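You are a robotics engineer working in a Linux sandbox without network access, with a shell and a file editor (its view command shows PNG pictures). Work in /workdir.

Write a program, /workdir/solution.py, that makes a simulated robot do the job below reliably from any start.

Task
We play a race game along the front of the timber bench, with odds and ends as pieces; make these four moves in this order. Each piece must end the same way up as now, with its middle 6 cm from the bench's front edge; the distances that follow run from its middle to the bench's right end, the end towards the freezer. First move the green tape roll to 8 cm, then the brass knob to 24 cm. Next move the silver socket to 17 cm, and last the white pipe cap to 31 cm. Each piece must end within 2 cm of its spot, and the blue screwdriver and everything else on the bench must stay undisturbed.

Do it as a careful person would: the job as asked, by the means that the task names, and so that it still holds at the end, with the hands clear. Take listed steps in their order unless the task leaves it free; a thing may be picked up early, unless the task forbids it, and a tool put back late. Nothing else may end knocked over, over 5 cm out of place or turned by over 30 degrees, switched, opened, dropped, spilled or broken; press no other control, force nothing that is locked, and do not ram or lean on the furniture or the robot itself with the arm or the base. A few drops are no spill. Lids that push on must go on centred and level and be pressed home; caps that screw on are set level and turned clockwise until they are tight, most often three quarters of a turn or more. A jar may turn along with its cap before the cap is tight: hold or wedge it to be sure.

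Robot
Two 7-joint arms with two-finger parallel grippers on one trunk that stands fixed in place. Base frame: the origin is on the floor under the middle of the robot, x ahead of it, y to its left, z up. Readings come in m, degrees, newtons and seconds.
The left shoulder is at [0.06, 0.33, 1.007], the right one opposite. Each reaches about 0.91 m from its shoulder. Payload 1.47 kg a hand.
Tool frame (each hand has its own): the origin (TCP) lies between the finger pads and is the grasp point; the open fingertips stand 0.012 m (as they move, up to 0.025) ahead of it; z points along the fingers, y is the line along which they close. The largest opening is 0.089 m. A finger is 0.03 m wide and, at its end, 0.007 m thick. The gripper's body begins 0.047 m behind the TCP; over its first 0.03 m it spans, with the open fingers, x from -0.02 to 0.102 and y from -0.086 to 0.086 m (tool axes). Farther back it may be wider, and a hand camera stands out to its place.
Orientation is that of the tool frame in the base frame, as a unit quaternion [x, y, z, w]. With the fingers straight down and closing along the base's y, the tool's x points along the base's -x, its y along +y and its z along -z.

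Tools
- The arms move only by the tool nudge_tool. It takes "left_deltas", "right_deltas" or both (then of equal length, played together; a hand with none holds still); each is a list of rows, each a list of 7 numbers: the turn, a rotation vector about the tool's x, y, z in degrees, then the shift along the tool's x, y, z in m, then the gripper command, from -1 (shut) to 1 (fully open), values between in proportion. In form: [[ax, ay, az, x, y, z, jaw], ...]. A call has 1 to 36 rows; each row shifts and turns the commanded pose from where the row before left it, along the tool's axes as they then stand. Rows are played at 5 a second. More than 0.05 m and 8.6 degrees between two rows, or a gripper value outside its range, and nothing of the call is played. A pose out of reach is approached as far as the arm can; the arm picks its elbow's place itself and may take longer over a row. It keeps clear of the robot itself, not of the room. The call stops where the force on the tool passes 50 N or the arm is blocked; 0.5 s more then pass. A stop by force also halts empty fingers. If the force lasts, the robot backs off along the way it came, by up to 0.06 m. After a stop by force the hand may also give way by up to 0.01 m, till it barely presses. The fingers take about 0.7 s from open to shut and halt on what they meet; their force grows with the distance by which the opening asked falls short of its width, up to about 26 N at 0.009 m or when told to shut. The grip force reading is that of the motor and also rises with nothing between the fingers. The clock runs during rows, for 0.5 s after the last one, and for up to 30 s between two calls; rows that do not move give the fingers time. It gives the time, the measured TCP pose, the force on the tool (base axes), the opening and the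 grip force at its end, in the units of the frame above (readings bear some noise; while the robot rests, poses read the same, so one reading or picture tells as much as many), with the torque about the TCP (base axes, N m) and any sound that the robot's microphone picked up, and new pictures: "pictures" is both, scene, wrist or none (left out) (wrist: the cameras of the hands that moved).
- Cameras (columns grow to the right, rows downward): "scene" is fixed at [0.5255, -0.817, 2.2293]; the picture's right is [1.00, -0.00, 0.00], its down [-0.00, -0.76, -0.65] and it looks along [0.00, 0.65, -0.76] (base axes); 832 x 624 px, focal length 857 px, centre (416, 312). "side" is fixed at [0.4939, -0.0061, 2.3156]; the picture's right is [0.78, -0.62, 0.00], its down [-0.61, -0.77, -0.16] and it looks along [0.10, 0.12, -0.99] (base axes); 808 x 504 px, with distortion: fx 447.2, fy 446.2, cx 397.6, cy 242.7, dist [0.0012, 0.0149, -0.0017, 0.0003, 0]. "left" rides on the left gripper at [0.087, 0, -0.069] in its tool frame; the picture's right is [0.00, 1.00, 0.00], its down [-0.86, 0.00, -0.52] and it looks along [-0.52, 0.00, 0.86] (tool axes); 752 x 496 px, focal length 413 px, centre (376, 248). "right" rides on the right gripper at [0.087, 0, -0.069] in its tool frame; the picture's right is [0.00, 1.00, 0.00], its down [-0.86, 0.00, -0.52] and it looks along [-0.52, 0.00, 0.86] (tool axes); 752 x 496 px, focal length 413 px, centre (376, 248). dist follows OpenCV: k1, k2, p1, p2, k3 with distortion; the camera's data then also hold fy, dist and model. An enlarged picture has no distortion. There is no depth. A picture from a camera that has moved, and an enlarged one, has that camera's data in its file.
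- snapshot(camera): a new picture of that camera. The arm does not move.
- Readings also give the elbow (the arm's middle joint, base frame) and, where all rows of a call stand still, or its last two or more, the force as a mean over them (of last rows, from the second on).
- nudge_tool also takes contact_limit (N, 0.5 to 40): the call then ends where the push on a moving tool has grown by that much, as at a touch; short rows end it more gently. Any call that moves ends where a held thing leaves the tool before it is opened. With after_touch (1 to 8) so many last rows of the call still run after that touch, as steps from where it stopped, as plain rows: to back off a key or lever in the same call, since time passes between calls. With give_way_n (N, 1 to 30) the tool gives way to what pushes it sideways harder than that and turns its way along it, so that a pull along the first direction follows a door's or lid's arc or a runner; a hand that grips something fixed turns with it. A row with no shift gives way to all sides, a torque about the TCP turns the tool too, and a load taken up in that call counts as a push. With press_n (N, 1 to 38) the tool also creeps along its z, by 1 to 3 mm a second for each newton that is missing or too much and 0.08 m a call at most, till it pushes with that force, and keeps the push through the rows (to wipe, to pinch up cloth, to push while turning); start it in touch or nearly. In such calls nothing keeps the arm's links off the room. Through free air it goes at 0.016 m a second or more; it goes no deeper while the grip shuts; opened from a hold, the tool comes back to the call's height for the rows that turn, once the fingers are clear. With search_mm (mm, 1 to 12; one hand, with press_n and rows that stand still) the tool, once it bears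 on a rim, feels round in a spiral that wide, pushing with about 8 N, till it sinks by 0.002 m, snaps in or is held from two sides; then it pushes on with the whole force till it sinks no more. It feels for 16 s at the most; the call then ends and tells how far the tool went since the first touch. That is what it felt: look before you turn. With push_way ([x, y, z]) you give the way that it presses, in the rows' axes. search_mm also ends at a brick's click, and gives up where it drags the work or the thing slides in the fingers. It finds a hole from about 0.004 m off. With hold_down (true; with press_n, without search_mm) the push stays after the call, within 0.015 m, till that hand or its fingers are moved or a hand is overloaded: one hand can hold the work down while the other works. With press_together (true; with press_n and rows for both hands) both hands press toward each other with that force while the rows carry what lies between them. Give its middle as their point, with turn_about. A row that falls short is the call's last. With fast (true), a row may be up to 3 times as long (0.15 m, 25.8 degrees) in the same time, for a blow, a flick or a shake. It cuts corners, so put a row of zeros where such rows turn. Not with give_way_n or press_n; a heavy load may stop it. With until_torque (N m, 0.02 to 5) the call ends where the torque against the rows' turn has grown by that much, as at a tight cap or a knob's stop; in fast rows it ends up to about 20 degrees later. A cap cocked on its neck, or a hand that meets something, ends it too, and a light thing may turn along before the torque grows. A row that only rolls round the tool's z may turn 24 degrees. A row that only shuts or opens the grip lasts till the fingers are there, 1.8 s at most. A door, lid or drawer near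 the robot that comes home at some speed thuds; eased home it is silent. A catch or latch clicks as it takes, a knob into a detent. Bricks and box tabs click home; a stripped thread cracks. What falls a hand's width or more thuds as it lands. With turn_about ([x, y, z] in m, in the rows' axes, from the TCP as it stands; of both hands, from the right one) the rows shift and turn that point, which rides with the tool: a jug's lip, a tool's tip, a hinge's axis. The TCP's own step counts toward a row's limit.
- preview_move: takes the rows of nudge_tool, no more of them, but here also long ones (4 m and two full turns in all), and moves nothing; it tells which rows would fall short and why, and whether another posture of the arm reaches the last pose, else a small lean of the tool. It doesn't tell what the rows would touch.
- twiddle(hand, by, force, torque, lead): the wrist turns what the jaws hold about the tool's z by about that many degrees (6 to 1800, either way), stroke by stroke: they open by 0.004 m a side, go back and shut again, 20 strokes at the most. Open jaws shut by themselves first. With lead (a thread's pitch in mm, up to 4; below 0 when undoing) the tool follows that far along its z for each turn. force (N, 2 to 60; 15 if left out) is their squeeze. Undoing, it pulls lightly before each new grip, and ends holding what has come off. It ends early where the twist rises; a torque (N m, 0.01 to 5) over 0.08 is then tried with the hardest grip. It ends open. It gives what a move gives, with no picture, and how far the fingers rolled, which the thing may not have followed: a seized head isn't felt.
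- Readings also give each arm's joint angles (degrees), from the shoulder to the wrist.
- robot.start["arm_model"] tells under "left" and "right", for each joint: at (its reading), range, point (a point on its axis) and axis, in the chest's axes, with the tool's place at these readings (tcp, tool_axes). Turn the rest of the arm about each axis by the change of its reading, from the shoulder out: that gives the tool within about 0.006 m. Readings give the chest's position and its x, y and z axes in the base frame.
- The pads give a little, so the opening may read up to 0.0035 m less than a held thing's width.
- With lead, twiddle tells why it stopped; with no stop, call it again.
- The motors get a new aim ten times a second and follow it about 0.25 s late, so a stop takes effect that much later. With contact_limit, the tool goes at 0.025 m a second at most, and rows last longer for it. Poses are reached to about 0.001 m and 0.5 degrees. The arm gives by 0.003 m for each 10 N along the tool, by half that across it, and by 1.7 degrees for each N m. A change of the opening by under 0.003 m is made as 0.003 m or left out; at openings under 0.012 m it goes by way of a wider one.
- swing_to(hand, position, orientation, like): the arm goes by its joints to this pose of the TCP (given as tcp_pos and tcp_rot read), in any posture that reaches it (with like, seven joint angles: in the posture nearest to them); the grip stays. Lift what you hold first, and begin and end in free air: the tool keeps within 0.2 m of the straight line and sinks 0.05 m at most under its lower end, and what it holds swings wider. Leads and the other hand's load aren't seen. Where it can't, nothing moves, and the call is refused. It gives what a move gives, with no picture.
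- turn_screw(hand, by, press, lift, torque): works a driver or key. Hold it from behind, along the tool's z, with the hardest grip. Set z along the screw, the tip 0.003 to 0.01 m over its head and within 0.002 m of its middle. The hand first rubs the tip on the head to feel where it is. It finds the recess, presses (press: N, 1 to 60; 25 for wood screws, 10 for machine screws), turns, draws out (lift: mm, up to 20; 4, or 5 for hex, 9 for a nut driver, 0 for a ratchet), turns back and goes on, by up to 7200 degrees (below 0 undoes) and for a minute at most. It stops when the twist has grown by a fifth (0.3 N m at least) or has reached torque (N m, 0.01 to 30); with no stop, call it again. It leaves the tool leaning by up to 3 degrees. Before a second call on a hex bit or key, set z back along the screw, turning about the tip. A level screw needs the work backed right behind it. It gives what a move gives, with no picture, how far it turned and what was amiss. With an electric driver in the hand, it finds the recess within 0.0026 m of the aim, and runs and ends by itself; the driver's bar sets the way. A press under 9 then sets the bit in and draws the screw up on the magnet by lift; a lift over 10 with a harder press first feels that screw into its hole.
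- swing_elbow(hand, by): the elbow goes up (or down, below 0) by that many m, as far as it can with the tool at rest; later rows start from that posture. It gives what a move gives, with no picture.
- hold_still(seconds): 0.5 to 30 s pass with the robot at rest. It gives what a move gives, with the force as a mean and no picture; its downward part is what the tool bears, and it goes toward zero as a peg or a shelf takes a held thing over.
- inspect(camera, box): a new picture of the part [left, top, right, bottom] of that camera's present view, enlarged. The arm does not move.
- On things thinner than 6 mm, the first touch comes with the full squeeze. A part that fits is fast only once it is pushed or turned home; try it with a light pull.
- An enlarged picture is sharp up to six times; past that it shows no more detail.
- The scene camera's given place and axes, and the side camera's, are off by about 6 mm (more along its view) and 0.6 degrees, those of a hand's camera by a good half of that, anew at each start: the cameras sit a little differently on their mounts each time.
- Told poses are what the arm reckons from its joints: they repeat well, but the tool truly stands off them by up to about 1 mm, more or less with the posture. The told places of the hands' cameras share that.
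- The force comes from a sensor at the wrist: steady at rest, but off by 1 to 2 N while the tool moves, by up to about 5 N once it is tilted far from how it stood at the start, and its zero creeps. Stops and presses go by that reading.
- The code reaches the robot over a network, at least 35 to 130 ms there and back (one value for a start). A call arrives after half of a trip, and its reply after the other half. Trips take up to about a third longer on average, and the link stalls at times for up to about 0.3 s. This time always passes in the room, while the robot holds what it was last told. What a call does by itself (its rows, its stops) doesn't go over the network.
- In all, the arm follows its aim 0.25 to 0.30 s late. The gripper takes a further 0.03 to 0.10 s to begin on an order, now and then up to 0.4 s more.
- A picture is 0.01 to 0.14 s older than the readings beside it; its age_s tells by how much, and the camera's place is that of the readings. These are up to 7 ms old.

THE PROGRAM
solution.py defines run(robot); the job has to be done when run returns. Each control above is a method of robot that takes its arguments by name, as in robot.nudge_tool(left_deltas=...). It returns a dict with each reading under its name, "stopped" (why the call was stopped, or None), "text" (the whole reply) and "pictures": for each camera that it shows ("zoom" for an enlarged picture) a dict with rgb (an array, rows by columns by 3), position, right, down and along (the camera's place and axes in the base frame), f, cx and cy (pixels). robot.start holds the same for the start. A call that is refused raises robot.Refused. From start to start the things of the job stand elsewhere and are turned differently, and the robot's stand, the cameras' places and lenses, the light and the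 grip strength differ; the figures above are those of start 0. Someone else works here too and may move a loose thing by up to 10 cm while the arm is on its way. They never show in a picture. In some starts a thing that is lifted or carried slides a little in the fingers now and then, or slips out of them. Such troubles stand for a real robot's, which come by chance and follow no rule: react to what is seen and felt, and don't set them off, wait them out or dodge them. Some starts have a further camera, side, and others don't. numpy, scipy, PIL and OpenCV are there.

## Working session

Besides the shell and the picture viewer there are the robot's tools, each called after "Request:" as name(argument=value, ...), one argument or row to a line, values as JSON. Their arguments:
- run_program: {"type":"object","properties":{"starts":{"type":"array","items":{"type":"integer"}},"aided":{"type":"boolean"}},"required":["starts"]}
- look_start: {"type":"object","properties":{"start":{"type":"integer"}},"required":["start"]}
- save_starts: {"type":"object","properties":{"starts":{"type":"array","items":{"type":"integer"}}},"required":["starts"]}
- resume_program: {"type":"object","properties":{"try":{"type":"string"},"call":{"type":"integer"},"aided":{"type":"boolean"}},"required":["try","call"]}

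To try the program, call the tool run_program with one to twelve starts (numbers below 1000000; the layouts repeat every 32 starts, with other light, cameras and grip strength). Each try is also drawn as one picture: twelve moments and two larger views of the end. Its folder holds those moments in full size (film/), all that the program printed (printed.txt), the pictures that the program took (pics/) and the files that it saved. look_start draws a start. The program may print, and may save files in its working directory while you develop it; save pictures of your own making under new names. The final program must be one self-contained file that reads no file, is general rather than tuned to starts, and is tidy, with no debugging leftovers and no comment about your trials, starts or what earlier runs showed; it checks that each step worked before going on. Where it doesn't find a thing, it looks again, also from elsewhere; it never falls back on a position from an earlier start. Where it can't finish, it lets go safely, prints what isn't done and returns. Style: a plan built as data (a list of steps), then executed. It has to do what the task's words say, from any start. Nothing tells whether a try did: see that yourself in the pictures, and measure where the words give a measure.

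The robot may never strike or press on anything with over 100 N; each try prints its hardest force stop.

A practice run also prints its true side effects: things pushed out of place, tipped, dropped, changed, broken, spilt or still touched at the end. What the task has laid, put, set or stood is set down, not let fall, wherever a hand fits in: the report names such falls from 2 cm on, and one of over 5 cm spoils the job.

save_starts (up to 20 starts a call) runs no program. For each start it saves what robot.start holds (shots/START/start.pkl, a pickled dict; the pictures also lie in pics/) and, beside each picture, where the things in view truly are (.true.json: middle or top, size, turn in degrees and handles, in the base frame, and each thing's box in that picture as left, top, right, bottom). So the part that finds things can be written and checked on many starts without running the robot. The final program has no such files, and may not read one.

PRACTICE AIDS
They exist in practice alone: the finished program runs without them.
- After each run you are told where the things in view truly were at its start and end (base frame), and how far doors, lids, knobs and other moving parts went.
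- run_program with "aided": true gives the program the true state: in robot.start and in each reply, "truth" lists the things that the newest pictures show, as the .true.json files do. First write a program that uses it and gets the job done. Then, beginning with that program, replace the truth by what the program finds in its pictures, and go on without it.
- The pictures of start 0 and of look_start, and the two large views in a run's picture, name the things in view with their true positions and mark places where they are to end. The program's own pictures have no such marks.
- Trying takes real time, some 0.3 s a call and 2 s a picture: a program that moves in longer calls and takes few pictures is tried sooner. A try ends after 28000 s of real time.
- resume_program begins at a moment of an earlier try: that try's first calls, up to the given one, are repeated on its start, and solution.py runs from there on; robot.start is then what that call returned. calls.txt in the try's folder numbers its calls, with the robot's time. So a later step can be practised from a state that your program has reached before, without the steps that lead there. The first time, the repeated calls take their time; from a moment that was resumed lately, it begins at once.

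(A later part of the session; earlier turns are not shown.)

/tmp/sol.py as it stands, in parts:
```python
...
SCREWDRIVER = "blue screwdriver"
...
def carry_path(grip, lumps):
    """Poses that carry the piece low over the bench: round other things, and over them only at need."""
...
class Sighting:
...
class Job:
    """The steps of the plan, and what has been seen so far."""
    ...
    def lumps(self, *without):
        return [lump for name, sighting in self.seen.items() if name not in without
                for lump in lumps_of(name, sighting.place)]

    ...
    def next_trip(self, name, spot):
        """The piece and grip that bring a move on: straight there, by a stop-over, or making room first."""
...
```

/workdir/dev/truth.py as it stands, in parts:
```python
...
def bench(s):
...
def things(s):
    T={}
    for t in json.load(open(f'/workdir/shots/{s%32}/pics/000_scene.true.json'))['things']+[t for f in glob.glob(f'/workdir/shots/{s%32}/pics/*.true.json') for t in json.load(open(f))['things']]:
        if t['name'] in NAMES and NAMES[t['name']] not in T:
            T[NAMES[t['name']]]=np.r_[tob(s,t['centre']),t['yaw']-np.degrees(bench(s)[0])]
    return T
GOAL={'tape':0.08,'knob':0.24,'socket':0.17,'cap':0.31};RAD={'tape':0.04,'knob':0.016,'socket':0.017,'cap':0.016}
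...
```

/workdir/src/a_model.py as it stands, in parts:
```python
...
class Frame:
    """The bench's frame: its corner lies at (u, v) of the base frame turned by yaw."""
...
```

```bash
cd /workdir && for f in lib data t_piece truth util logs t_bench aided_tail; do echo "=== $f"; cat dev/$f.py; done
```

```text
=== lib
import sys,glob,types,warnings
sys.path.insert(0,'/workdir/dev')
def source(): return ''.join(open(f).read() for f in sorted(glob.glob('/workdir/src/[a-z]_*.py')))
open('/tmp/sol.py','w').write(source());sys.path.insert(0,'/tmp')
from sol import *
import data,pickle,time
np.set_printoptions(suppress=True,precision=4,linewidth=200)
NAME={'tape roll':'green tape roll','knob':'brass knob','socket':'silver socket','pipe cap':'white pipe cap','screwdriver':SCREWDRIVER}
def mounts(L):
    M={}
    for h in ('left','right'):
        r=L[0]['r'];told=Camera.as_told(r['pictures'][h]).within(*tool_pose(r,h))
        E=[e for e in L if e['hand']==h and e['r'][h+'_finger_gap']>0.088]
        M[h]=fit_mount(told,[e['r']['pictures'][h] for e in [L[0]]+E[:1]]);M[h].shift=(M[h].position-told.position)@told.axes.T
    return M
def view(e,M): h=e['hand'];return View(e['r']['pictures'][h],e['r'],h,M[h])
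=== data
"""Cache of logged wrist pictures with true frames, true places and finger calibration."""
import sys;sys.path.insert(0,'/workdir/dev')
import glob,pickle,os,re,numpy as np,cv2
import truth
from plan import Frame
TN={'tape roll':'tape roll','cabinet knob':'knob','socket':'socket','pipe cap':'pipe cap','screwdriver':'screwdriver'}
def runs(): return sorted(os.path.dirname(f) for f in glob.glob('/workdir/runs/*/log.pkl'))
def entries(run):
    s=int(re.search(r'start(\d+)',run).group(1));F=Frame(*truth.bench(s))
    L=pickle.load(open(run+'/log.pkl','rb'))
    for e in L:
        for p in e['r']['pictures'].values(): p['rgb']=cv2.imdecode(p['rgb'],1)
        e['true']={}
        for t in e['r'].get('truth') or []:
            if t['name'] in TN and 'centre' in t:
                c=F.from_base(t['centre'])
                if c[1]<0.8 and c[0]<0.15 and c[2]>0: e['true'][TN[t['name']]]=dict(at=c[:2],lift=c[2]-t['size'][2]/2,yaw=t['yaw']-np.degrees(F.numbers[0]),tilt=t['tilt'])
    return s,F,L
=== t_piece
from lib import *
R=[];T=0;N=0
for run in data.runs():
    if len(sys.argv)>1 and not any(a in run for a in sys.argv[1:]): continue
    if '008' in run: continue
    s,F,L=data.entries(run);M=mounts(L);last={}
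    for i,e in enumerate(L):
        for n,t in e['true'].items(): last[NAME[n]]=t
        if e['tag'] not in ('first','survey','near','hover','back','final','check') or ('009_start31' in run and i>9): continue
        v=view(e,M);cam=v.camera.within(F.origin,F.axes);t0=time.time();C=v.colours(cam)
        for n,p in [*PIECES.items(),(SCREWDRIVER,None)]:
            at,q=find_piece(p,cam,C) if p else find_screwdriver(cam,C);t=last.get(n)
            if not p:
                if at is None: at=np.zeros(3)
                at=at[:2]+0.051*np.array([np.cos(at[2]),np.sin(at[2])])
            true=t['at'] if t else np.full(2,np.nan)
            rr=p.radius if p else 0.1;m=[0];sh=[np.isfinite(read(C['grey'],cam.pixels(np.nan_to_num(np.r_[true,0])+grid((-rr,0,rr) if p else (-0.01,0.01),(-rr,0,rr),(0,0.02))))).mean() if t else 0]
            R.append(dict(run=run,s=s,i=i,tag=e['tag'],n=n,at=at,q=q,err=at-true,shown=sh[0],m=m[0],cam=cam.position,rng=np.linalg.norm(np.r_[true,0]-cam.position),rng2=np.linalg.norm(np.r_[at,0]-cam.position)))
        T+=time.time()-t0;N+=1
pickle.dump(R,open('/tmp/R.pkl','wb'));print('time per picture',T/N)
for n in [*PIECES,SCREWDRIVER]:
    A=[r for r in R if r['n']==n];e=np.array([np.linalg.norm(r['err']) for r in A]);q=np.array([r['q'] for r in A]);sh=np.array([r['shown'] for r in A]);rng=np.array([r['rng'] for r in A]);E=np.array([r['err'] for r in A])
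    good=e<0.012;vis=(sh>0.85)&(rng<0.33)
    print(n,'visible',vis.sum(),'missed',(vis&~good).sum(),'q true',np.percentile(q[vis&good],[0,5,25,50,100]).round(2),'q false',np.sort(q[~good])[-6:].round(2))
    for lo,hi in ((0,.17),(.17,.23),(.23,.28),(.28,.4)):
        k=good&(rng>lo)&(rng<=hi)&(q>0.45)
        if k.any(): print('   range',hi,k.sum(),'mean',(E[k].mean(0)*1000).round(1),'sd',(E[k].std(0)*1000).round(1),'max',(np.abs(E[k]).max(0)*1000).round(1))
    print('   low',[(A[j]['s'],A[j]['i'],A[j]['tag'],round(float(q[j]),2),int(e[j]*1000)) for j in np.where(vis)[0][np.argsort(np.where(good,q,-1)[vis])[:6]]])
    print('   false',[(A[j]['s'],A[j]['i'],A[j]['tag'],round(float(q[j]),2),A[j]['at'].round(3).tolist(),round(e[j],3)) for j in np.where(~good)[0][np.argsort(-q[~good])[:4]]])
=== truth
import pickle,json,glob,numpy as np
C=pickle.load(open('/workdir/dev/coarse.pkl','rb'))
def bench(s):
    s%=32
    yaw,u,v=C[s]
    if s+32 in C: yaw,u,v=(np.array(C[s])+C[s+32])/2
    yaw=np.radians(round(np.degrees(yaw)/45)*45);u=round((u-0.53)/0.05)*0.05+0.53;v=round((v+0.34)/0.05)*0.05-0.34
    if s==27:u=0.63
    if s==26:v=-0.34
    if s==31:v=-0.34
    return yaw,u,v
def tob(s,p):
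    yaw,u,v=bench(s);c,sn=np.cos(yaw),np.sin(yaw)
    return np.array([c*p[0]+sn*p[1]-u,-sn*p[0]+c*p[1]-v])
NAMES={'tape roll':'tape','cabinet knob':'knob','socket':'socket','pipe cap':'cap','screwdriver':'driver'}
def things(s):
    T={}
    for t in json.load(open(f'/workdir/shots/{s%32}/pics/000_scene.true.json'))['things']+[t for f in glob.glob(f'/workdir/shots/{s%32}/pics/*.true.json') for t in json.load(open(f))['things']]:
        if t['name'] in NAMES and NAMES[t['name']] not in T:
            T[NAMES[t['name']]]=np.r_[tob(s,t['centre']),t['yaw']-np.degrees(bench(s)[0])]
    return T
GOAL={'tape':0.08,'knob':0.24,'socket':0.17,'cap':0.31};RAD={'tape':0.04,'knob':0.016,'socket':0.017,'cap':0.016}
if __name__=='__main__':
    for s in range(32):
        T=things(s);b=bench(s);o=list(GOAL);w=[]
        for i,n in enumerate(o):
            for m in o[i+1:]:
                g=np.hypot(*(T[m][:2]-[0.06,GOAL[n]]))-RAD[n]-RAD[m]
                if g<0.025:w.append(f'{n} goal/{m} gap {g*1000:.0f}')
            d=np.hypot(*(T[n][:2]-[0.06,GOAL[n]]))
            if d<0.06:w.append(f'{n} is {d*1000:.0f} from goal')
        print(s,f'{np.degrees(b[0]):.0f} {b[1]:.2f} {b[2]:.2f} |',' '.join(f'{n[0]}:{t[0]:.3f},{t[1]:.3f}' for n,t in T.items()),f"{T['driver'][2]:.0f}",w)
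=== util
import json,cv2,numpy as np,glob,pickle
def loadpic(f):
    c=json.load(open(f.replace('.png','.json')))
    for k in ('position','right','down','along'): c[k]=np.array(c[k],float)
    c['rgb']=cv2.imread(f)[:,:,::-1].copy()
    return c
def proj(c,P):
    d=np.asarray(P,float)-c['position']
    z=d@c['along']
    return np.stack([c['cx']+c['f']*(d@c['right'])/z,c['cy']+c.get('fy',c['f'])*(d@c['down'])/z],-1)
def rect(c,o,a,b,ra,rb,res=0.0005,grid=0.01):
    A=np.arange(ra[0],ra[1],res);B=np.arange(rb[0],rb[1],res)
    P=np.array(o)+A[None,:,None]*np.array(a)+B[:,None,None]*np.array(b)
    uv=(proj(c,P)-0.5).astype(np.float32)
    im=cv2.remap(c['rgb'][:,:,::-1].copy(),uv[...,0],uv[...,1],cv2.INTER_CUBIC)
    if grid:
        ov=im.copy()
        for k in range(int(np.ceil(ra[0]/grid)),int(ra[1]/grid)+1):
            x=int(round((k*grid-ra[0])/res));cv2.line(ov,(x,0),(x,9999),(0,0,255) if k%5==0 else (255,200,0),1)
            if k%5==0: cv2.putText(im,f'{k*grid:.2f}',(x+2,12),0,0.45,(0,0,255),1);cv2.putText(ov,f'{k*grid:.2f}',(x+2,12),0,0.45,(0,0,255),1)
        for k in range(int(np.ceil(rb[0]/grid)),int(rb[1]/grid)+1):
            y=int(round((k*grid-rb[0])/res));cv2.line(ov,(0,y),(9999,y),(0,0,255) if k%5==0 else (255,200,0),1)
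            if k%5==0: cv2.putText(im,f'{k*grid:.2f}',(2,y-2),0,0.45,(0,0,255),1);cv2.putText(ov,f'{k*grid:.2f}',(2,y-2),0,0.45,(0,0,255),1)
        im=cv2.addWeighted(im,0.65,ov,0.35,0)
    return im
=== logs
import pickle,cv2,numpy as np,glob
def load(run):
    L=pickle.load(open((glob.glob(f"/workdir/runs/{run}/log.pkl") or glob.glob(f"/workdir/runs/{run}*/log.pkl"))[0],'rb'))
    for e in L:
        for p in e['r']['pictures'].values(): p['rgb']=cv2.imdecode(p['rgb'],1)
    return L
def pic(e): return e['r']['pictures'][e['hand']]
=== t_bench
from lib import *
for run in data.runs():
    if '008' in run: continue
    s,F,L=data.entries(run);t=time.time();M=mounts(L);t1=time.time()
    G=guess_bench([L[0]['r']['pictures'][k] for k in ('scene','left','right')]);t2=time.time()
    V=[view(e,M) for e in L if e['tag'] in ('first','survey')]
    def err(G): return np.r_[np.degrees(G.numbers[0]-F.numbers[0]),(F.from_base(G.to_base([[0.06,0.08,0],[0.06,0.7,0]]))-[[0.06,0.08,0],[0.06,0.7,0]])[:,:2].ravel()[:3]*1000].round(1)
    G1,a,b=fit_bench(G,V[:1]);t3=time.time();G2,c,d=fit_bench(G1,V[1:]);t4=time.time()
    print(s,[((m.shift*1000).round(1).tolist(),round(float(m.q),2)) for m in M.values()],err(G),err(G1),f'{a:.2f} {b:.2f}',err(G2),f'{c:.2f} {d:.2f}',np.diff([t,t1,t2,t3,t4]).round(1))
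=== aided_tail

import cv2, pickle
from scipy import ndimage
from scipy.optimize import minimize
WOOD,DARK,LIGHT=1,2,3
BOXES=[(WOOD,(0,0.56),(0,1.6),(-0.69,-0.595)),(WOOD,*SLAB),(DARK,*CHEST)]+[(LIGHT,*h) for h in HANDLES]
CORN=np.array([list(itertools.product(*b[1:])) for b in BOXES],float)
def project(pic,pts):
    d=pts-pic['position']
    depth=np.maximum(d@pic['along'],1e-3)
    return pic['cx']-0.5+pic['f']*(d@pic['right'])/depth, pic['cy']-0.5+pic['f']*(d@pic['down'])/depth
def classes(pic):
    small=cv2.resize(pic['rgb'].astype(np.float32),None,fx=1/4,fy=1/4,interpolation=cv2.INTER_AREA)
    L=np.log(small+8)
    warm=L[...,0]-L[...,2]; warm-=np.percentile(warm,20)
    hue=L[...,0]-2*L[...,1]+L[...,2]
    lum=L.mean(2); lum-=np.percentile(lum,90)
    wood=(warm>0.35)&(np.abs(hue)<0.6)&(lum>-1.4)
    return np.where(wood,0,np.where(lum<-0.85,1,2))
def paint(pose,pic,shape):
    x,y=project(pic,Frame(*pose).to_base(CORN))
    P=(np.clip((np.stack([x,y],-1)+0.5)/4-0.5,-2000,2000)*8).astype(np.int32)
    lab=np.zeros(shape,np.uint8)
    for b,p in zip(BOXES,P): cv2.fillConvexPoly(lab,cv2.convexHull(p),b[0],shift=3)
    return lab
W=np.array([[0,0,0],[1,-0.5,-1.5],[-2,1,-0.7],[-2,-1,2]],np.float32)
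def fit(pics):
    C=[(p,classes(p)) for p in pics]
    def sc(pose): return sum(W.ravel()[paint(pose,p,c.shape)*3+c].sum() for p,c in C)/1000
    g=list(itertools.product(np.radians(np.arange(-90,91,15)),np.arange(0.35,0.81,0.075),np.arange(-0.9,0.11,0.2)))
    g.sort(key=lambda x:-sc(x));res=[]
    for x in g[:4]:
        x=np.array(x)
        for k in (1,0.3):
            r=minimize(lambda x:-float(sc(x)),x,method='Nelder-Mead',options=dict(initial_simplex=np.vstack([x,x+k*np.diag([0.1,0.04,0.08])]),xatol=2e-3,fatol=0.02));x=r.x
        res.append((-r.fun,*r.x))
    return max(res)[1:]

def carry_path(shape,p0,p1,a,b,lumps):
    n=max(2,int(np.ceil(abs(b[1]-a[1])/0.012))+1)
    us=np.arange(0.02,0.125,0.01);lifts=np.array([0.015,0.024,0.033,0.042])
    vs=np.linspace(a[1],b[1],n);yaws=np.linspace(p0[4],p1[4],n)
    V,U,H=np.meshgrid(vs,us,lifts,indexing='ij')
    poses=grip_pose(shape,(U,V),p0[3]+0*U,yaws[:,None,None]+0*U);poses[...,2]+=H
    room=np.stack([clearance(p,shape.grip_width,lumps) for p in poses])
    foot=np.stack([U,V,H],-1);over=np.zeros(U.shape)
    for l in lumps:
        fat=(l[0],l[1],l[2]+shape.radius,l[3])
        room=np.minimum(room,lump_distance(foot,fat))
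        over=np.maximum(over,lump_distance(foot*[1,1,0],fat)<0.008)
    room=np.minimum(room,CHEST[0][0]-shape.radius-U)
    cost=H*0.6+(np.maximum(0.014-room,0)/0.004)**3*0.01+over*0.05+np.maximum(0.06-U,0)**2*20
    step=np.linalg.norm(np.stack(np.meshgrid([-.012,0,.012],[-.01,0,.01],[-.009,0,.009],indexing='ij'),-1),axis=-1)
    total=np.full(U.shape,1e6);end=(n-1,np.abs(us-b[0]).argmin(),0);total[end]=0
    for _ in range(3*n+30):
        total=np.minimum(total,ndimage.grey_erosion(total,structure=-step,mode='constant',cval=1e6)+cost)
    cell=(0,np.abs(us-a[0]).argmin(),0);cells=[cell];pad=np.pad(total,1,constant_values=1e6)
    while cell!=end:
        near=pad[cell[0]:cell[0]+3,cell[1]:cell[1]+3,cell[2]:cell[2]+3]+step;near[1,1,1]=1e6
        cell=tuple(int(x) for x in np.add(cell,np.unravel_index(near.argmin(),near.shape))-1);cells.append(cell)
    idx=tuple(np.array(cells).T);path=poses[idx]
    path[0]=p0+[0,0,lifts[0],0,0];path[-1]=p1+[0,0,lifts[0],0,0]
    path[1:-1]=(path[:-2]+2*path[1:-1]+path[2:])/4
    print('   carry: lift max',H[idx].max(),'room',round(room[idx].min(),4),'over',over[idx].sum(),'u',U[idx].min(),U[idx].max())
    return path

TN={'tape roll':'tape roll','cabinet knob':'knob','socket':'socket','pipe cap':'pipe cap'}
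class Job:
    def __init__(s,robot):
        s.robot=robot;s.r=robot.start;s.log=[];s.last={};s.P={};s.driver=None
        s.gap={'left':FULL_GAP,'right':FULL_GAP}
        yaw,u,v=fit([robot.start['pictures'][k] for k in ('scene','left','right')])
        yaw=np.radians(round(np.degrees(yaw)/45)*45);u=round((u-0.525)/0.05)*0.05+0.53;v=round((v+0.34)/0.05)*0.05-0.34
        s.F=Frame(yaw,u,v);print('bench',np.degrees(yaw),u,v);s.note(robot.start,'start',None)
    def note(s,r,tag,hand):
        for t in r.get('truth',[]) or []:
            key=t['name']+('R' if t['name']=='screwdriver' and s.F.from_base(t['centre'])[1]>0.8 else '');c=np.array(t['centre'])
            if key in s.last and (np.linalg.norm(c-s.last[key])>0.0025 or t.get('tilt',0)>2) and (key in TN or 'screw' in key): print('      TRUTH',tag,key,s.F.from_base(s.last[key]).round(3),'->',s.F.from_base(c).round(3),'tilt',t.get('tilt'),'yaw',t.get('yaw'))
            s.last[key]=c
            if t['name'] in TN: s.P[TN[t['name']]]=s.F.from_base(t['centre'])[:2]
            elif t['name']=='screwdriver' and 0.3<s.F.from_base(t['centre'])[1]<0.8: s.driver=(s.F.from_base(t['centre'])[:2],np.radians(t['yaw'])-s.F.numbers[0])
        if r.get('pictures'):
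            pics={k:{**p,'rgb':cv2.imencode('.png',p['rgb'])[1]} for k,p in r['pictures'].items() if k!='side'}
            s.log.append(dict(tag=tag,hand=hand,frame=s.F.numbers,r={**{k:v for k,v in r.items() if k!='pictures'},'pictures':pics}))
    def lumps(s,but):
        c,y=s.driver;a=np.array([np.cos(y),np.sin(y)])
        L=[(c-0.085*a,c-0.015*a,0.016,0.03),(c,c+0.097*a,0.003,0.018),(np.array([0.03,0.79]),np.array([0.03,0.9]),0.004,0.018),(np.array([0.13,0.86]),np.array([0.13,0.92]),0.035,0.11)]
        return L+[(p,p,SHAPES[m].radius,SHAPES[m].height) for m,p in s.P.items() if m!=but]
    def pose(s,h):
        R=s.F.axes.T@Rotation.from_quat(s.r[h+'_tcp_rot']).as_matrix()
        return np.r_[s.F.from_base(s.r[h+'_tcp_pos']),np.degrees(np.arctan2(-R[2,0],-R[2,2])),np.degrees(np.arctan2(-R[0,1],R[1,1]))]
    def rows(s,h,path,step,turn):
        way=[s.pose(h)]
        for p in path:
            d=p-way[-1];n=max(1,int(np.ceil(max(np.linalg.norm(d[:3])/step,np.linalg.norm(d[3:])/turn))))
            way+=list(np.linspace(way[-1],p,n+1)[1:])
        way=np.array(way);R=tool_axes(way);R[0]=s.F.axes.T@Rotation.from_quat(s.r[h+'_tcp_rot']).as_matrix()
        jaw=float(np.clip(2*s.gap[h]/FULL_GAP-1,-1,1))
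        return [[*map(float,Rotation.from_matrix(R[i].T@R[i+1]).as_rotvec(degrees=True)),*map(float,(way[i+1,:3]-way[i,:3])@R[i]),jaw] for i in range(len(way)-1)]
    def go(s,h,path,step=0.04,turn=7.5,tag='',rest=0,**k):
        rows=s.rows(h,path,step,turn);rows+=[[0]*6+[rows[-1][6]]]*rest
        while rows:
            s.r=s.robot.nudge_tool(**{h+'_deltas':rows[:36]},**k);rows=rows[36:]
            if s.r['stopped']: break
        e=s.pose(h)-path[-1];r=s.r
        extra={k:v for k,v in r.items() if not k.startswith(('left_','right_','chest','truth','text','pictures','stopped','clock')) and 'joints allow' not in k}
        print(f"{r['clock']:.0f} {h[0]} {tag} e",np.round(e[:3]*1000,1),np.round(e[3:],1),r['stopped'] or '','gap',r[h+'_finger_gap'],r[h+'_gripper_force'],'F',r[h+'_ft_force'],'j',np.round(r[h+'_joint angles']).astype(int),'elb',np.round(s.F.from_base(r[h+'_elbow']),2),extra or '')
        return r
    def grip(s,h,gap):
        s.gap[h]=gap;s.r=r=s.robot.nudge_tool(**{h+'_deltas':[[0]*6+[float(np.clip(2*gap/FULL_GAP-1,-1,1))]]})
        print('   grip',gap,r[h+'_finger_gap'],r[h+'_gripper_force'],r[h+'_ft_force'],r['stopped'])
    def look(s,h,tag):
        r=s.robot.snapshot(camera=h);s.note({**s.r,**r},tag,h)
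    def trip(s,h,goal):
        def up(p): return np.array([min(p[0],0.03),p[1],max(p[2],0.10),p[3],p[4]])
        a=s.pose(h)
        return [p for p in (up(a),up(goal)) if np.abs(p-a).max()>1e-3 and np.abs(p-goal).max()>1e-3]+[goal]
    def park(s,h):
        side=1 if h=='left' else -1
        goal=np.r_[s.F.from_base([0.30,0.36*side,1.25]),10,side*40-np.degrees(s.F.numbers[0])]
        if np.linalg.norm((s.pose(h)-goal)[:3])>0.02: s.go(h,s.trip(h,goal),tag='park')
    def use(s,h): s.park('left' if h=='right' else 'right')
    def view(s,v,h0,u0,hands,tag):
        poses=np.array([[u0+0.105*(np.cos(np.radians(y))-1)+(t-10)*0.0008,v+0.0*np.sin(np.radians(y)),h0,t,y] for t in (10,15,20,25,30) for y in YAWS])
        c,h,i=min((c.min(),h,c.argmin()) for h in hands for c in [strain(h,s.F,poses)+(poses[:,4]/40)**2+((poses[:,3]-10)/10)**2])
        s.use(h);s.gap[h]=FULL_GAP;s.go(h,s.trip(h,poses[i]),tag=f'{tag} {np.round(poses[i],2)} c{c:.1f}',rest=1);s.look(h,tag);return h
    def choose(s,n,g):
        sh=SHAPES[n];L=s.lumps(n);gap=min(FULL_GAP,sh.grip_width+0.014)
        p1,r1,c1=grip_costs(sh,s.P[n],L,s.F,gap);p2,r2,c2=grip_costs(sh,g,L,s.F,gap)
        c,h,i=min((c1[h][i].min()+c2[h][i].min(),h,i) for h in c1 for i in range(len(LEANS)))
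        return c,h,p1[i,c1[h][i].argmin()],p2[i,c2[h][i].argmin()],gap
    def relay(s,n,g):
        sh=SHAPES[n];L=s.lumps(n);best=(np.inf,g);at=s.P[n].copy()
        for v in np.arange(min(at[1],g[1]),max(at[1],g[1]),0.02):
            m=np.array([0.06,v])
            if min(lump_distance(np.r_[m,0],l) for l in L)<sh.radius+0.015: continue
            c=s.choose(n,m)[0];s.P[n]=m;c+=s.choose(n,g)[0];s.P[n]=at
            if c<best[0]: best=(c,m)
        print('RELAY',best);return best[1]
    def move(s,n,goal):
        sh=SHAPES[n]
        for k in range(6):
            g=goal
            if s.choose(n,g)[0]>40: g=s.relay(n,g)
            c,h,a,b,gap=s.choose(n,g)
            s.view(s.P[n][1],0.10,0.02,[h],'near')
            c,h,a,b,gap=s.choose(n,g);at=s.P[n].copy();print(n,'at',at.round(3),'cost',round(c,1),h,a.round(3),b.round(3))
            s.use(h);s.gap[h]=gap;s.go(h,s.trip(h,drawn_back(a,0.045)),tag='hover',rest=1);s.look(h,'hover')
            if np.linalg.norm(s.P[n]-at)>0.003: print('MOVED');continue
            s.go(h,[a],step=0.005,tag='down',contact_limit=5);s.look(h,'down')
            s.grip(h,sh.grip_width-0.012 if sh.grip_width>0.024 else 0)
            path=carry_path(sh,a,b,at,g,s.lumps(n))
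            r=s.go(h,path[:1],step=0.008,tag='lift');s.look(h,'held')
            if not r['stopped']: r=s.go(h,path[1:],step=0.02,tag='carry');s.look(h,'carried')
            if not r['stopped']: s.go(h,[b-[0,0,0.0005,0,0]],step=0.003,tag='set',contact_limit=4)
            s.grip(h,gap);s.go(h,[drawn_back(s.pose(h),0.045)],step=0.015,tag='back',rest=1);s.look(h,'back')
            print(n,'off by',(s.P[n]-g).round(4))
            if np.linalg.norm(s.P[n]-goal)<0.008: return
def run(robot):
    np.set_printoptions(suppress=True,linewidth=200)
    j=Job(robot)
    try:
        j.view(0.12,0.16,-0.05,SHOULDER,'first')
        for v in (0.10,0.38,0.66): j.view(v,0.15,0.0,SHOULDER,'survey')
        for n,v in (('tape roll',0.08),('knob',0.24),('socket',0.17),('pipe cap',0.31)): j.move(n,np.array([0.06,v]))
        j.view(0.2,0.15,0.0,SHOULDER,'final')
        j.park('left');j.park('right')
    finally: pickle.dump(j.log,open('log.pkl','wb'))
```

```bash
cd /workdir && python dev/truth.py; ls shots shots/0 shots/0/pics; ls runs/009_start1; cat runs/009_start1/calls.txt | head -20; cat shots/0/pics/*scene*.true.json | head -c 3000
```

```text
0 0 0.58 -0.34 | t:0.075,0.242 k:0.021,0.430 s:0.116,0.350 c:0.104,0.709 d:0.041,0.589 88 []
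1 0 0.58 -0.34 | t:0.040,0.276 k:0.015,0.408 s:0.087,0.582 c:0.114,0.395 d:0.024,0.646 86 []
2 0 0.63 -0.39 | t:0.063,0.295 k:0.095,0.184 s:0.020,0.486 c:0.108,0.634 d:0.035,0.634 81 []
3 0 0.53 -0.44 | t:0.085,0.328 k:0.040,0.507 s:0.107,0.520 c:0.100,0.578 d:0.050,0.654 -90 []
4 0 0.63 -0.39 | t:0.042,0.340 k:0.052,0.425 s:0.103,0.571 c:0.106,0.660 d:0.050,0.636 -90 []
5 0 0.58 -0.44 | t:0.096,0.311 k:0.028,0.419 s:0.088,0.423 c:0.121,0.658 d:0.050,0.652 -90 []
6 0 0.58 -0.39 | t:0.106,0.235 k:0.112,0.317 s:0.097,0.431 c:0.029,0.567 d:0.109,0.707 101 []
7 45 0.58 -0.34 | t:0.100,0.254 k:0.014,0.435 s:0.081,0.506 c:0.109,0.417 d:0.050,0.652 -90 []
8 0 0.58 -0.39 | t:0.087,0.266 k:0.034,0.423 s:0.107,0.467 c:0.065,0.522 d:0.050,0.658 -90 []
9 0 0.58 -0.34 | t:0.088,0.290 k:0.029,0.397 s:0.117,0.509 c:0.103,0.720 d:0.041,0.671 -88 []
10 0 0.58 -0.39 | t:0.066,0.249 k:0.096,0.157 s:0.101,0.596 c:0.074,0.460 d:0.020,0.624 -95 []
11 0 0.63 -0.44 | t:0.084,0.269 k:0.015,0.406 s:0.102,0.423 c:0.114,0.521 d:0.050,0.625 -90 []
12 45 0.58 -0.34 | t:0.037,0.258 k:0.049,0.167 s:0.028,0.604 c:0.019,0.409 d:0.079,0.571 -90 []
13 0 0.63 -0.34 | t:0.044,0.342 k:0.083,0.424 s:0.018,0.423 c:0.080,0.568 d:0.022,0.575 83 []
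14 0 0.53 -0.39 | t:0.057,0.229 k:0.028,0.340 s:0.088,0.549 c:0.076,0.606 d:0.018,0.570 -90 []
15 0 0.63 -0.34 | t:0.043,0.228 k:0.095,0.340 s:0.102,0.415 c:0.102,0.501 d:0.050,0.620 -90 []
16 0 0.53 -0.34 | t:0.085,0.285 k:0.018,0.396 s:0.041,0.483 c:0.113,0.687 d:0.031,0.637 85 []
17 0 0.63 -0.39 | t:0.065,0.221 k:0.045,0.396 s:0.104,0.389 c:0.102,0.653 d:0.040,0.661 -95 []
18 0 0.58 -0.39 | t:0.099,0.249 k:0.067,0.352 s:0.083,0.474 c:0.113,0.612 d:0.050,0.627 -90 []
19 0 0.53 -0.44 | t:0.040,0.266 k:0.036,0.446 s:0.105,0.459 c:0.098,0.516 d:0.055,0.687 -127 []
20 0 0.53 -0.39 | t:0.087,0.255 k:0.051,0.377 s:0.120,0.350 c:0.034,0.435 d:0.054,0.589 107 []
21 0 0.58 -0.39 | t:0.045,0.164 k:0.038,0.347 s:0.029,0.616 c:0.111,0.342 d:0.085,0.570 -90 []
22 0 0.58 -0.34 | t:0.088,0.249 k:0.082,0.348 s:0.048,0.467 c:0.108,0.580 d:0.050,0.632 -90 []
23 0 0.53 -0.39 | t:0.097,0.300 k:0.110,0.400 s:0.085,0.496 c:0.049,0.409 d:0.050,0.651 -90 []
24 0 0.58 -0.34 | t:0.050,0.267 k:0.089,0.373 s:0.069,0.482 c:0.118,0.603 d:0.050,0.663 -90 []
25 0 0.53 -0.34 | t:0.088,0.219 k:0.030,0.385 s:0.116,0.376 c:0.050,0.477 d:0.042,0.657 -86 []
26 45 0.58 -0.34 | t:0.075,0.282 k:0.036,0.389 s:0.017,0.500 c:0.112,0.429 d:0.022,0.633 83 []
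27 0 0.63 -0.44 | t:0.080,0.206 k:0.020,0.347 s:0.104,0.414 c:0.017,0.616 d:0.107,0.625 -82 []
28 0 0.58 -0.34 | t:0.057,0.205 k:0.060,0.317 s:0.112,0.405 c:0.038,0.394 d:0.111,0.687 -97 []
29 0 0.58 -0.39 | t:0.048,0.218 k:0.022,0.420 s:0.107,0.437 c:0.019,0.523 d:0.050,0.667 -90 []
30 0 0.58 -0.39 | t:0.109,0.309 k:0.034,0.408 s:0.034,0.299 c:0.077,0.469 d:0.064,0.659 -126 []
31 -45 0.63 -0.34 | t:0.071,0.206 k:0.045,0.350 s:0.032,0.450 c:0.110,0.721 d:0.050,0.600 -90 []
shots:
0
1
10
11
12
13
14
15
16
17
18
19
2
20
21
22
23
24
25
26
27
28
29
3
30
31
32
33
34
35
36
37
38
39
4
5
6
7
8
9

shots/0:
pics
start.pkl

shots/0/pics:
000_left.json
000_left.png
000_left.true.json
000_right.json
000_right.png
000_right.true.json
000_scene.json
000_scene.png
000_scene.true.json
000_side.json
000_side.png
000_side.true.json
calls.txt
film
film.png
log.pkl
pics
printed.txt
solution.py
1 2.5 s nudge_tool
2 4.8 s nudge_tool
3 4.9 s snapshot
4 6.3 s nudge_tool
5 6.4 s snapshot
6 9.5 s nudge_tool
7 12.7 s nudge_tool
8 12.7 s snapshot
9 15.0 s nudge_tool
10 15.1 s snapshot
11 19.0 s nudge_tool
12 22.2 s nudge_tool
13 22.3 s snapshot
14 24.4 s nudge_tool
15 24.5 s snapshot
16 28.0 s nudge_tool
17 28.1 s snapshot
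18 29.9 s nudge_tool
19 31.4 s nudge_tool
20 31.4 s snapshot
{"time_s": 0.0, "things": [{"name": "tape roll", "centre": [0.655, -0.098, 1.08], "size": [0.08, 0.08, 0.019], "yaw": -96.0, "tilt": 0, "foot_top_z": [1.07, 1.089], "box": [472, 423, 524, 473]}, {"name": "cabinet knob", "centre": [0.601, 0.09, 1.083], "size": [0.032, 0.032, 0.027], "yaw": -65.0, "tilt": 0, "foot_top_z": [1.07, 1.097], "box": [450, 343, 469, 363]}, {"name": "socket", "centre": [0.696, 0.01, 1.085], "size": [0.034, 0.034, 0.03], "yaw": -60.0, "tilt": 0, "foot_top_z": [1.07, 1.1], "box": [507, 376, 530, 403]}, {"name": "pipe cap", "centre": [0.684, 0.369, 1.081], "size": [0.032, 0.032, 0.022], "yaw": 83.0, "tilt": 0, "foot_top_z": [1.07, 1.092], "box": [489, 229, 506, 248]}, {"name": "screwdriver", "centre": [0.621, 0.249, 1.085], "size": [0.2, 0.032, 0.028], "yaw": 88.0, "tilt": 1, "foot_top_z": [1.069, 1.1], "box": [458, 243, 477, 329]}]}
```

```bash
cd /workdir && cat > dev/t_plan.py <<'EOF'
from lib import *
import truth
N={'tape':'green tape roll','knob':'brass knob','socket':'silver socket','cap':'white pipe cap'}
def fake(s):
    j=Job.__new__(Job);j.frame=Frame(*truth.bench(s));j.placed={};j.awkward=[];T=truth.things(s)
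    j.seen={N[n]:Sighting(T[n][:2],0.001) for n in N}
    a=np.radians(T['driver'][2]);j.seen[SCREWDRIVER]=Sighting(np.r_[T['driver'][:2]-0.051*np.array([np.cos(a),np.sin(a)]),a],0.001)
    return j
if __name__=='__main__':
  for s in ([int(a) for a in sys.argv[1:]] or range(32)):
    j=fake(s);out=[]
    for n,name in N.items():
        spot=np.array([0.06,truth.GOAL[n]])
        for k in range(4):
            t=time.time()
            try: nm,g=j.next_trip(name,spot)
            except Stuck as e: out.append(f'{n} STUCK');break
            t1=time.time();P=np.array(carry_path(g,j.lumps(nm)));t2=time.time()
            out.append(f"{nm.split()[-1]} {g.hand[0]} c{g.cost:.0f} l{g.pick[3]:.0f} y{g.pick[4]:.0f}/{g.drop[4]:.0f} sb{g.setback*1000:.0f} lift{(P[:,2].max()-g.pick[2])*1000:.0f} t{t1-t:.1f}+{t2-t1:.1f}")
            j.seen[nm]=Sighting(g.end,0.001)
            if np.linalg.norm(j.seen[name].place-spot)<1e-3: j.placed[name]=spot;break
    print(s,' | '.join(out),flush=True)
EOF
python dev/t_plan.py
```

```text
0 roll r c0 l25 y0/-10 sb4 lift12 t0.4+0.5 | knob r c0 l30 y5/0 sb4 lift12 t0.4+0.6 | socket r c3 l35 y0/0 sb8 lift12 t0.4+0.5 | cap l c1 l35 y10/0 sb4 lift12 t0.4+1.2
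1 roll r c0 l25 y0/-10 sb4 lift12 t0.4+0.6 | knob r c0 l25 y10/0 sb4 lift12 t0.5+0.5 | socket l c1 l40 y5/-30 sb4 lift34 t0.4+1.2 | cap l c3 l30 y0/0 sb7 lift12 t0.5+0.3
2 roll r c0 l25 y0/-10 sb4 lift12 t0.5+0.7 | knob r c0 l25 y-5/0 sb4 lift12 t0.5+0.2 | socket r c2 l35 y22/-5 sb4 lift12 t0.5+0.9 | cap l c1 l40 y0/-10 sb4 lift12 t0.4+1.0
3 roll r c0 l25 y0/-15 sb4 lift12 t0.4+0.7 | knob r c0 l25 y0/0 sb4 lift12 t0.5+0.8 | socket r c3 l35 y10/-10 sb4 lift12 t0.5+1.1 | cap l c0 l30 y0/-15 sb4 lift12 t0.5+0.8
4 roll r c0 l25 y10/-10 sb4 lift12 t0.4+0.8 | knob r c0 l30 y15/0 sb4 lift12 t0.5+0.6 | socket l c7 l50 y0/-30 sb4 lift34 t0.4+1.1 | cap l c1 l35 y5/-22 sb4 lift12 t0.5+1.1
5 roll r c0 l25 y0/-15 sb4 lift12 t0.4+0.7 | knob r c0 l25 y0/-5 sb4 lift12 t0.5+0.6 | socket r c0 l25 y15/-10 sb4 lift12 t0.5+0.8 | cap l c3 l35 y0/-15 sb13 lift12 t0.5+1.1
6 roll r c1 l30 y0/-10 sb4 lift12 t0.5+0.5 | knob r c2 l40 y0/0 sb4 lift12 t0.5+0.3 | socket r c0 l30 y15/-5 sb4 lift12 t0.4+0.8 | cap l c0 l30 y0/-15 sb4 lift12 t0.5+0.8
7 roll l c0 l25 y0/0 sb4 lift12 t0.4+0.5 | knob l c0 l25 y0/0 sb4 lift12 t0.5+0.6 | socket l c0 l25 y10/0 sb4 lift12 t0.5+1.0 | cap l c1 l35 y0/0 sb4 lift12 t0.5+0.4
8 roll r c0 l25 y0/-10 sb4 lift12 t0.5+0.6 | knob r c0 l25 y5/0 sb4 lift12 t0.4+0.6 | socket r c1 l40 y5/-5 sb4 lift12 t0.5+0.9 | cap l c2 l40 y30/0 sb4 lift12 t0.5+0.7
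9 roll r c0 l25 y0/-10 sb4 lift12 t0.5+0.7 | knob r c0 l25 y10/0 sb4 lift12 t0.5+0.5 | socket l c4 l40 y0/-22 sb7 lift23 t0.5+1.0 | cap l c1 l35 y10/0 sb4 lift12 t0.5+1.3
10 roll r c0 l30 y0/-10 sb4 lift23 t0.5+0.6 | knob r c0 l20 y-5/0 sb4 lift12 t0.5+0.3 | socket l c3 l45 y0/-30 sb4 lift34 t0.5+1.2 | cap l c0 l30 y0/-15 sb4 lift12 t0.5+0.5
11 roll r c0 l25 y0/-15 sb4 lift12 t0.4+0.5 | knob r c0 l25 y0/-5 sb4 lift12 t0.4+0.5 | socket r c1 l35 y10/-10 sb4 lift12 t0.4+0.7 | cap l c3 l45 y0/-15 sb4 lift12 t0.4+0.6
12 roll l c0 l25 y0/0 sb4 lift45 t0.5+0.5 | knob l c0 l25 y0/0 sb4 lift12 t0.5+0.2 | socket l c3 l40 y15/0 sb4 lift12 t0.4+1.2 | cap l c0 l25 y0/0 sb4 lift12 t0.5+0.3
13 roll r c1 l30 y15/-10 sb4 lift12 t0.4+0.7 | knob l c1 l40 y0/-22 sb4 lift12 t0.5+0.6 | socket r c1 l35 y5/0 sb4 lift12 t0.4+0.7 | cap l c0 l35 y5/-5 sb4 lift12 t0.4+0.7
14 roll r c0 l25 y0/-10 sb4 lift12 t0.4+0.4 | knob r c0 l25 y0/0 sb4 lift12 t0.4+0.3 | socket r c1 l35 y30/-5 sb4 lift12 t0.4+1.1 | cap l c0 l25 y5/-15 sb4 lift12 t0.4+0.8
15 roll r c0 l25 y0/-10 sb4 lift12 t0.5+0.4 | knob r c1 l35 y15/0 sb4 lift12 t0.5+0.3 | socket r c2 l45 y15/0 sb4 lift23 t0.5+0.8 | cap l c0 l35 y0/-5 sb4 lift12 t0.5+0.6
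16 roll r c0 l25 y0/-5 sb4 lift12 t0.5+0.6 | knob r c0 l25 y0/0 sb4 lift12 t0.5+0.5 | socket r c0 l30 y15/0 sb4 lift12 t0.5+0.9 | cap l c5 l50 y5/0 sb4 lift12 t0.5+1.1
17 roll r c0 l25 y0/-10 sb4 lift12 t0.4+0.5 | knob r c0 l30 y5/0 sb4 lift12 t0.5+0.5 | socket r c1 l40 y5/-5 sb4 lift12 t0.5+0.7 | cap l c1 l35 y5/-22 sb4 lift12 t0.5+1.1
18 roll r c0 l25 y0/-10 sb4 lift12 t0.5+0.5 | knob r c0 l25 y0/0 sb4 lift12 t0.5+0.4 | socket r c1 l35 y10/-5 sb4 lift12 t0.5+1.0 | cap l c3 l45 y0/0 sb4 lift12 t0.5+1.0
19 roll r c0 l25 y0/-15 sb4 lift12 t0.5+0.6 | knob r c0 l25 y0/0 sb4 lift12 t0.5+0.7 | socket r c3 l40 y15/-5 sb4 lift12 t0.5+1.1 | cap r c0 l30 y10/0 sb4 lift12 t0.5+0.7
20 roll r c0 l25 y0/-10 sb4 lift12 t0.5+0.6 | knob r c0 l25 y-15/0 sb4 lift12 t0.5+0.5 | socket r c3 l25 y0/-5 sb14 lift12 t0.5+0.6 | cap r c0 l25 y0/0 sb4 lift12 t0.5+0.4
21 roll r c0 l25 y-5/-10 sb4 lift12 t0.5+0.3 | knob r c0 l25 y0/0 sb4 lift12 t0.5+0.4 | socket r c2 l45 y22/0 sb4 lift23 t0.5+1.4 | cap l c2 l40 y0/0 sb4 lift12 t0.5+0.1
22 roll r c0 l25 y0/-10 sb4 lift12 t0.5+0.5 | knob r c0 l30 y0/0 sb4 lift12 t0.5+0.4 | socket r c1 l35 y15/0 sb4 lift12 t0.5+1.0 | cap l c1 l35 y0/0 sb4 lift12 t0.5+0.9
23 roll r c0 l25 y0/-10 sb4 lift12 t0.5+0.7 | knob r c1 l40 y0/0 sb4 lift12 t0.5+0.6 | socket r c0 l30 y15/-5 sb4 lift12 t0.6+1.1 | cap r c0 l25 y0/0 sb4 lift12 t0.5+0.3
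24 roll r c0 l25 y0/-10 sb4 lift12 t0.5+0.6 | knob r c0 l30 y10/0 sb4 lift12 t0.5+0.4 | socket r c1 l40 y15/0 sb4 lift12 t0.5+1.0 | cap l c3 l30 y0/0 sb11 lift12 t0.5+0.9
25 roll r c0 l25 y0/-5 sb4 lift12 t0.5+0.5 | knob r c0 l25 y0/0 sb4 lift12 t0.5+0.5 | socket r c3 l30 y0/0 sb9 lift12 t0.5+0.7 | cap l c0 l25 y0/0 sb4 lift12 t0.5+0.5
26 roll l c0 l25 y0/0 sb4 lift12 t0.5+0.6 | knob l c0 l25 y0/0 sb4 lift12 t0.5+0.5 | socket l c6 l50 y60/0 sb4 lift23 t0.5+1.0 | cap l c2 l40 y0/0 sb4 lift12 t0.5+0.4
27 roll r c0 l25 y-5/-15 sb4 lift12 t0.4+0.4 | knob r c0 l25 y0/-5 sb4 lift12 t0.5+0.3 | socket r c1 l35 y5/-10 sb4 lift12 t0.5+0.7 | cap r c2 l40 y30/0 sb4 lift12 t0.5+1.0
28 roll r c0 l25 y0/-10 sb4 lift12 t0.4+0.4 | knob r c0 l25 y0/0 sb4 lift12 t0.5+0.3 | socket r c2 l45 y0/0 sb4 lift12 t0.5+0.7 | cap r c0 l25 y15/0 sb4 lift12 t0.5+0.3
29 roll r c0 l25 y0/-10 sb4 lift12 t0.5+0.4 | knob r c0 l25 y0/0 sb4 lift12 t0.5+0.6 | socket r c1 l35 y0/-5 sb4 lift12 t0.5+0.8 | cap l c0 l30 y0/-15 sb4 lift12 t0.5+0.7
30 roll r c1 l35 y0/-10 sb4 lift12 t0.5+0.7 | knob r c0 l25 y0/-10 sb4 lift12 t0.6+0.5 | socket r c0 l25 y-5/-5 sb4 lift12 t0.6+0.4 | cap l c0 l30 y0/-15 sb4 lift12 t0.5+0.5
31 roll r c0 l25 y-5/-22 sb4 lift12 t0.5+0.5 | knob r c0 l25 y0/-5 sb4 lift12 t0.5+0.4 | socket r c0 l25 y0/-10 sb4 lift12 t0.5+0.9 | cap r c3 l45 y5/0 sb4 lift12 t0.5+1.3
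```

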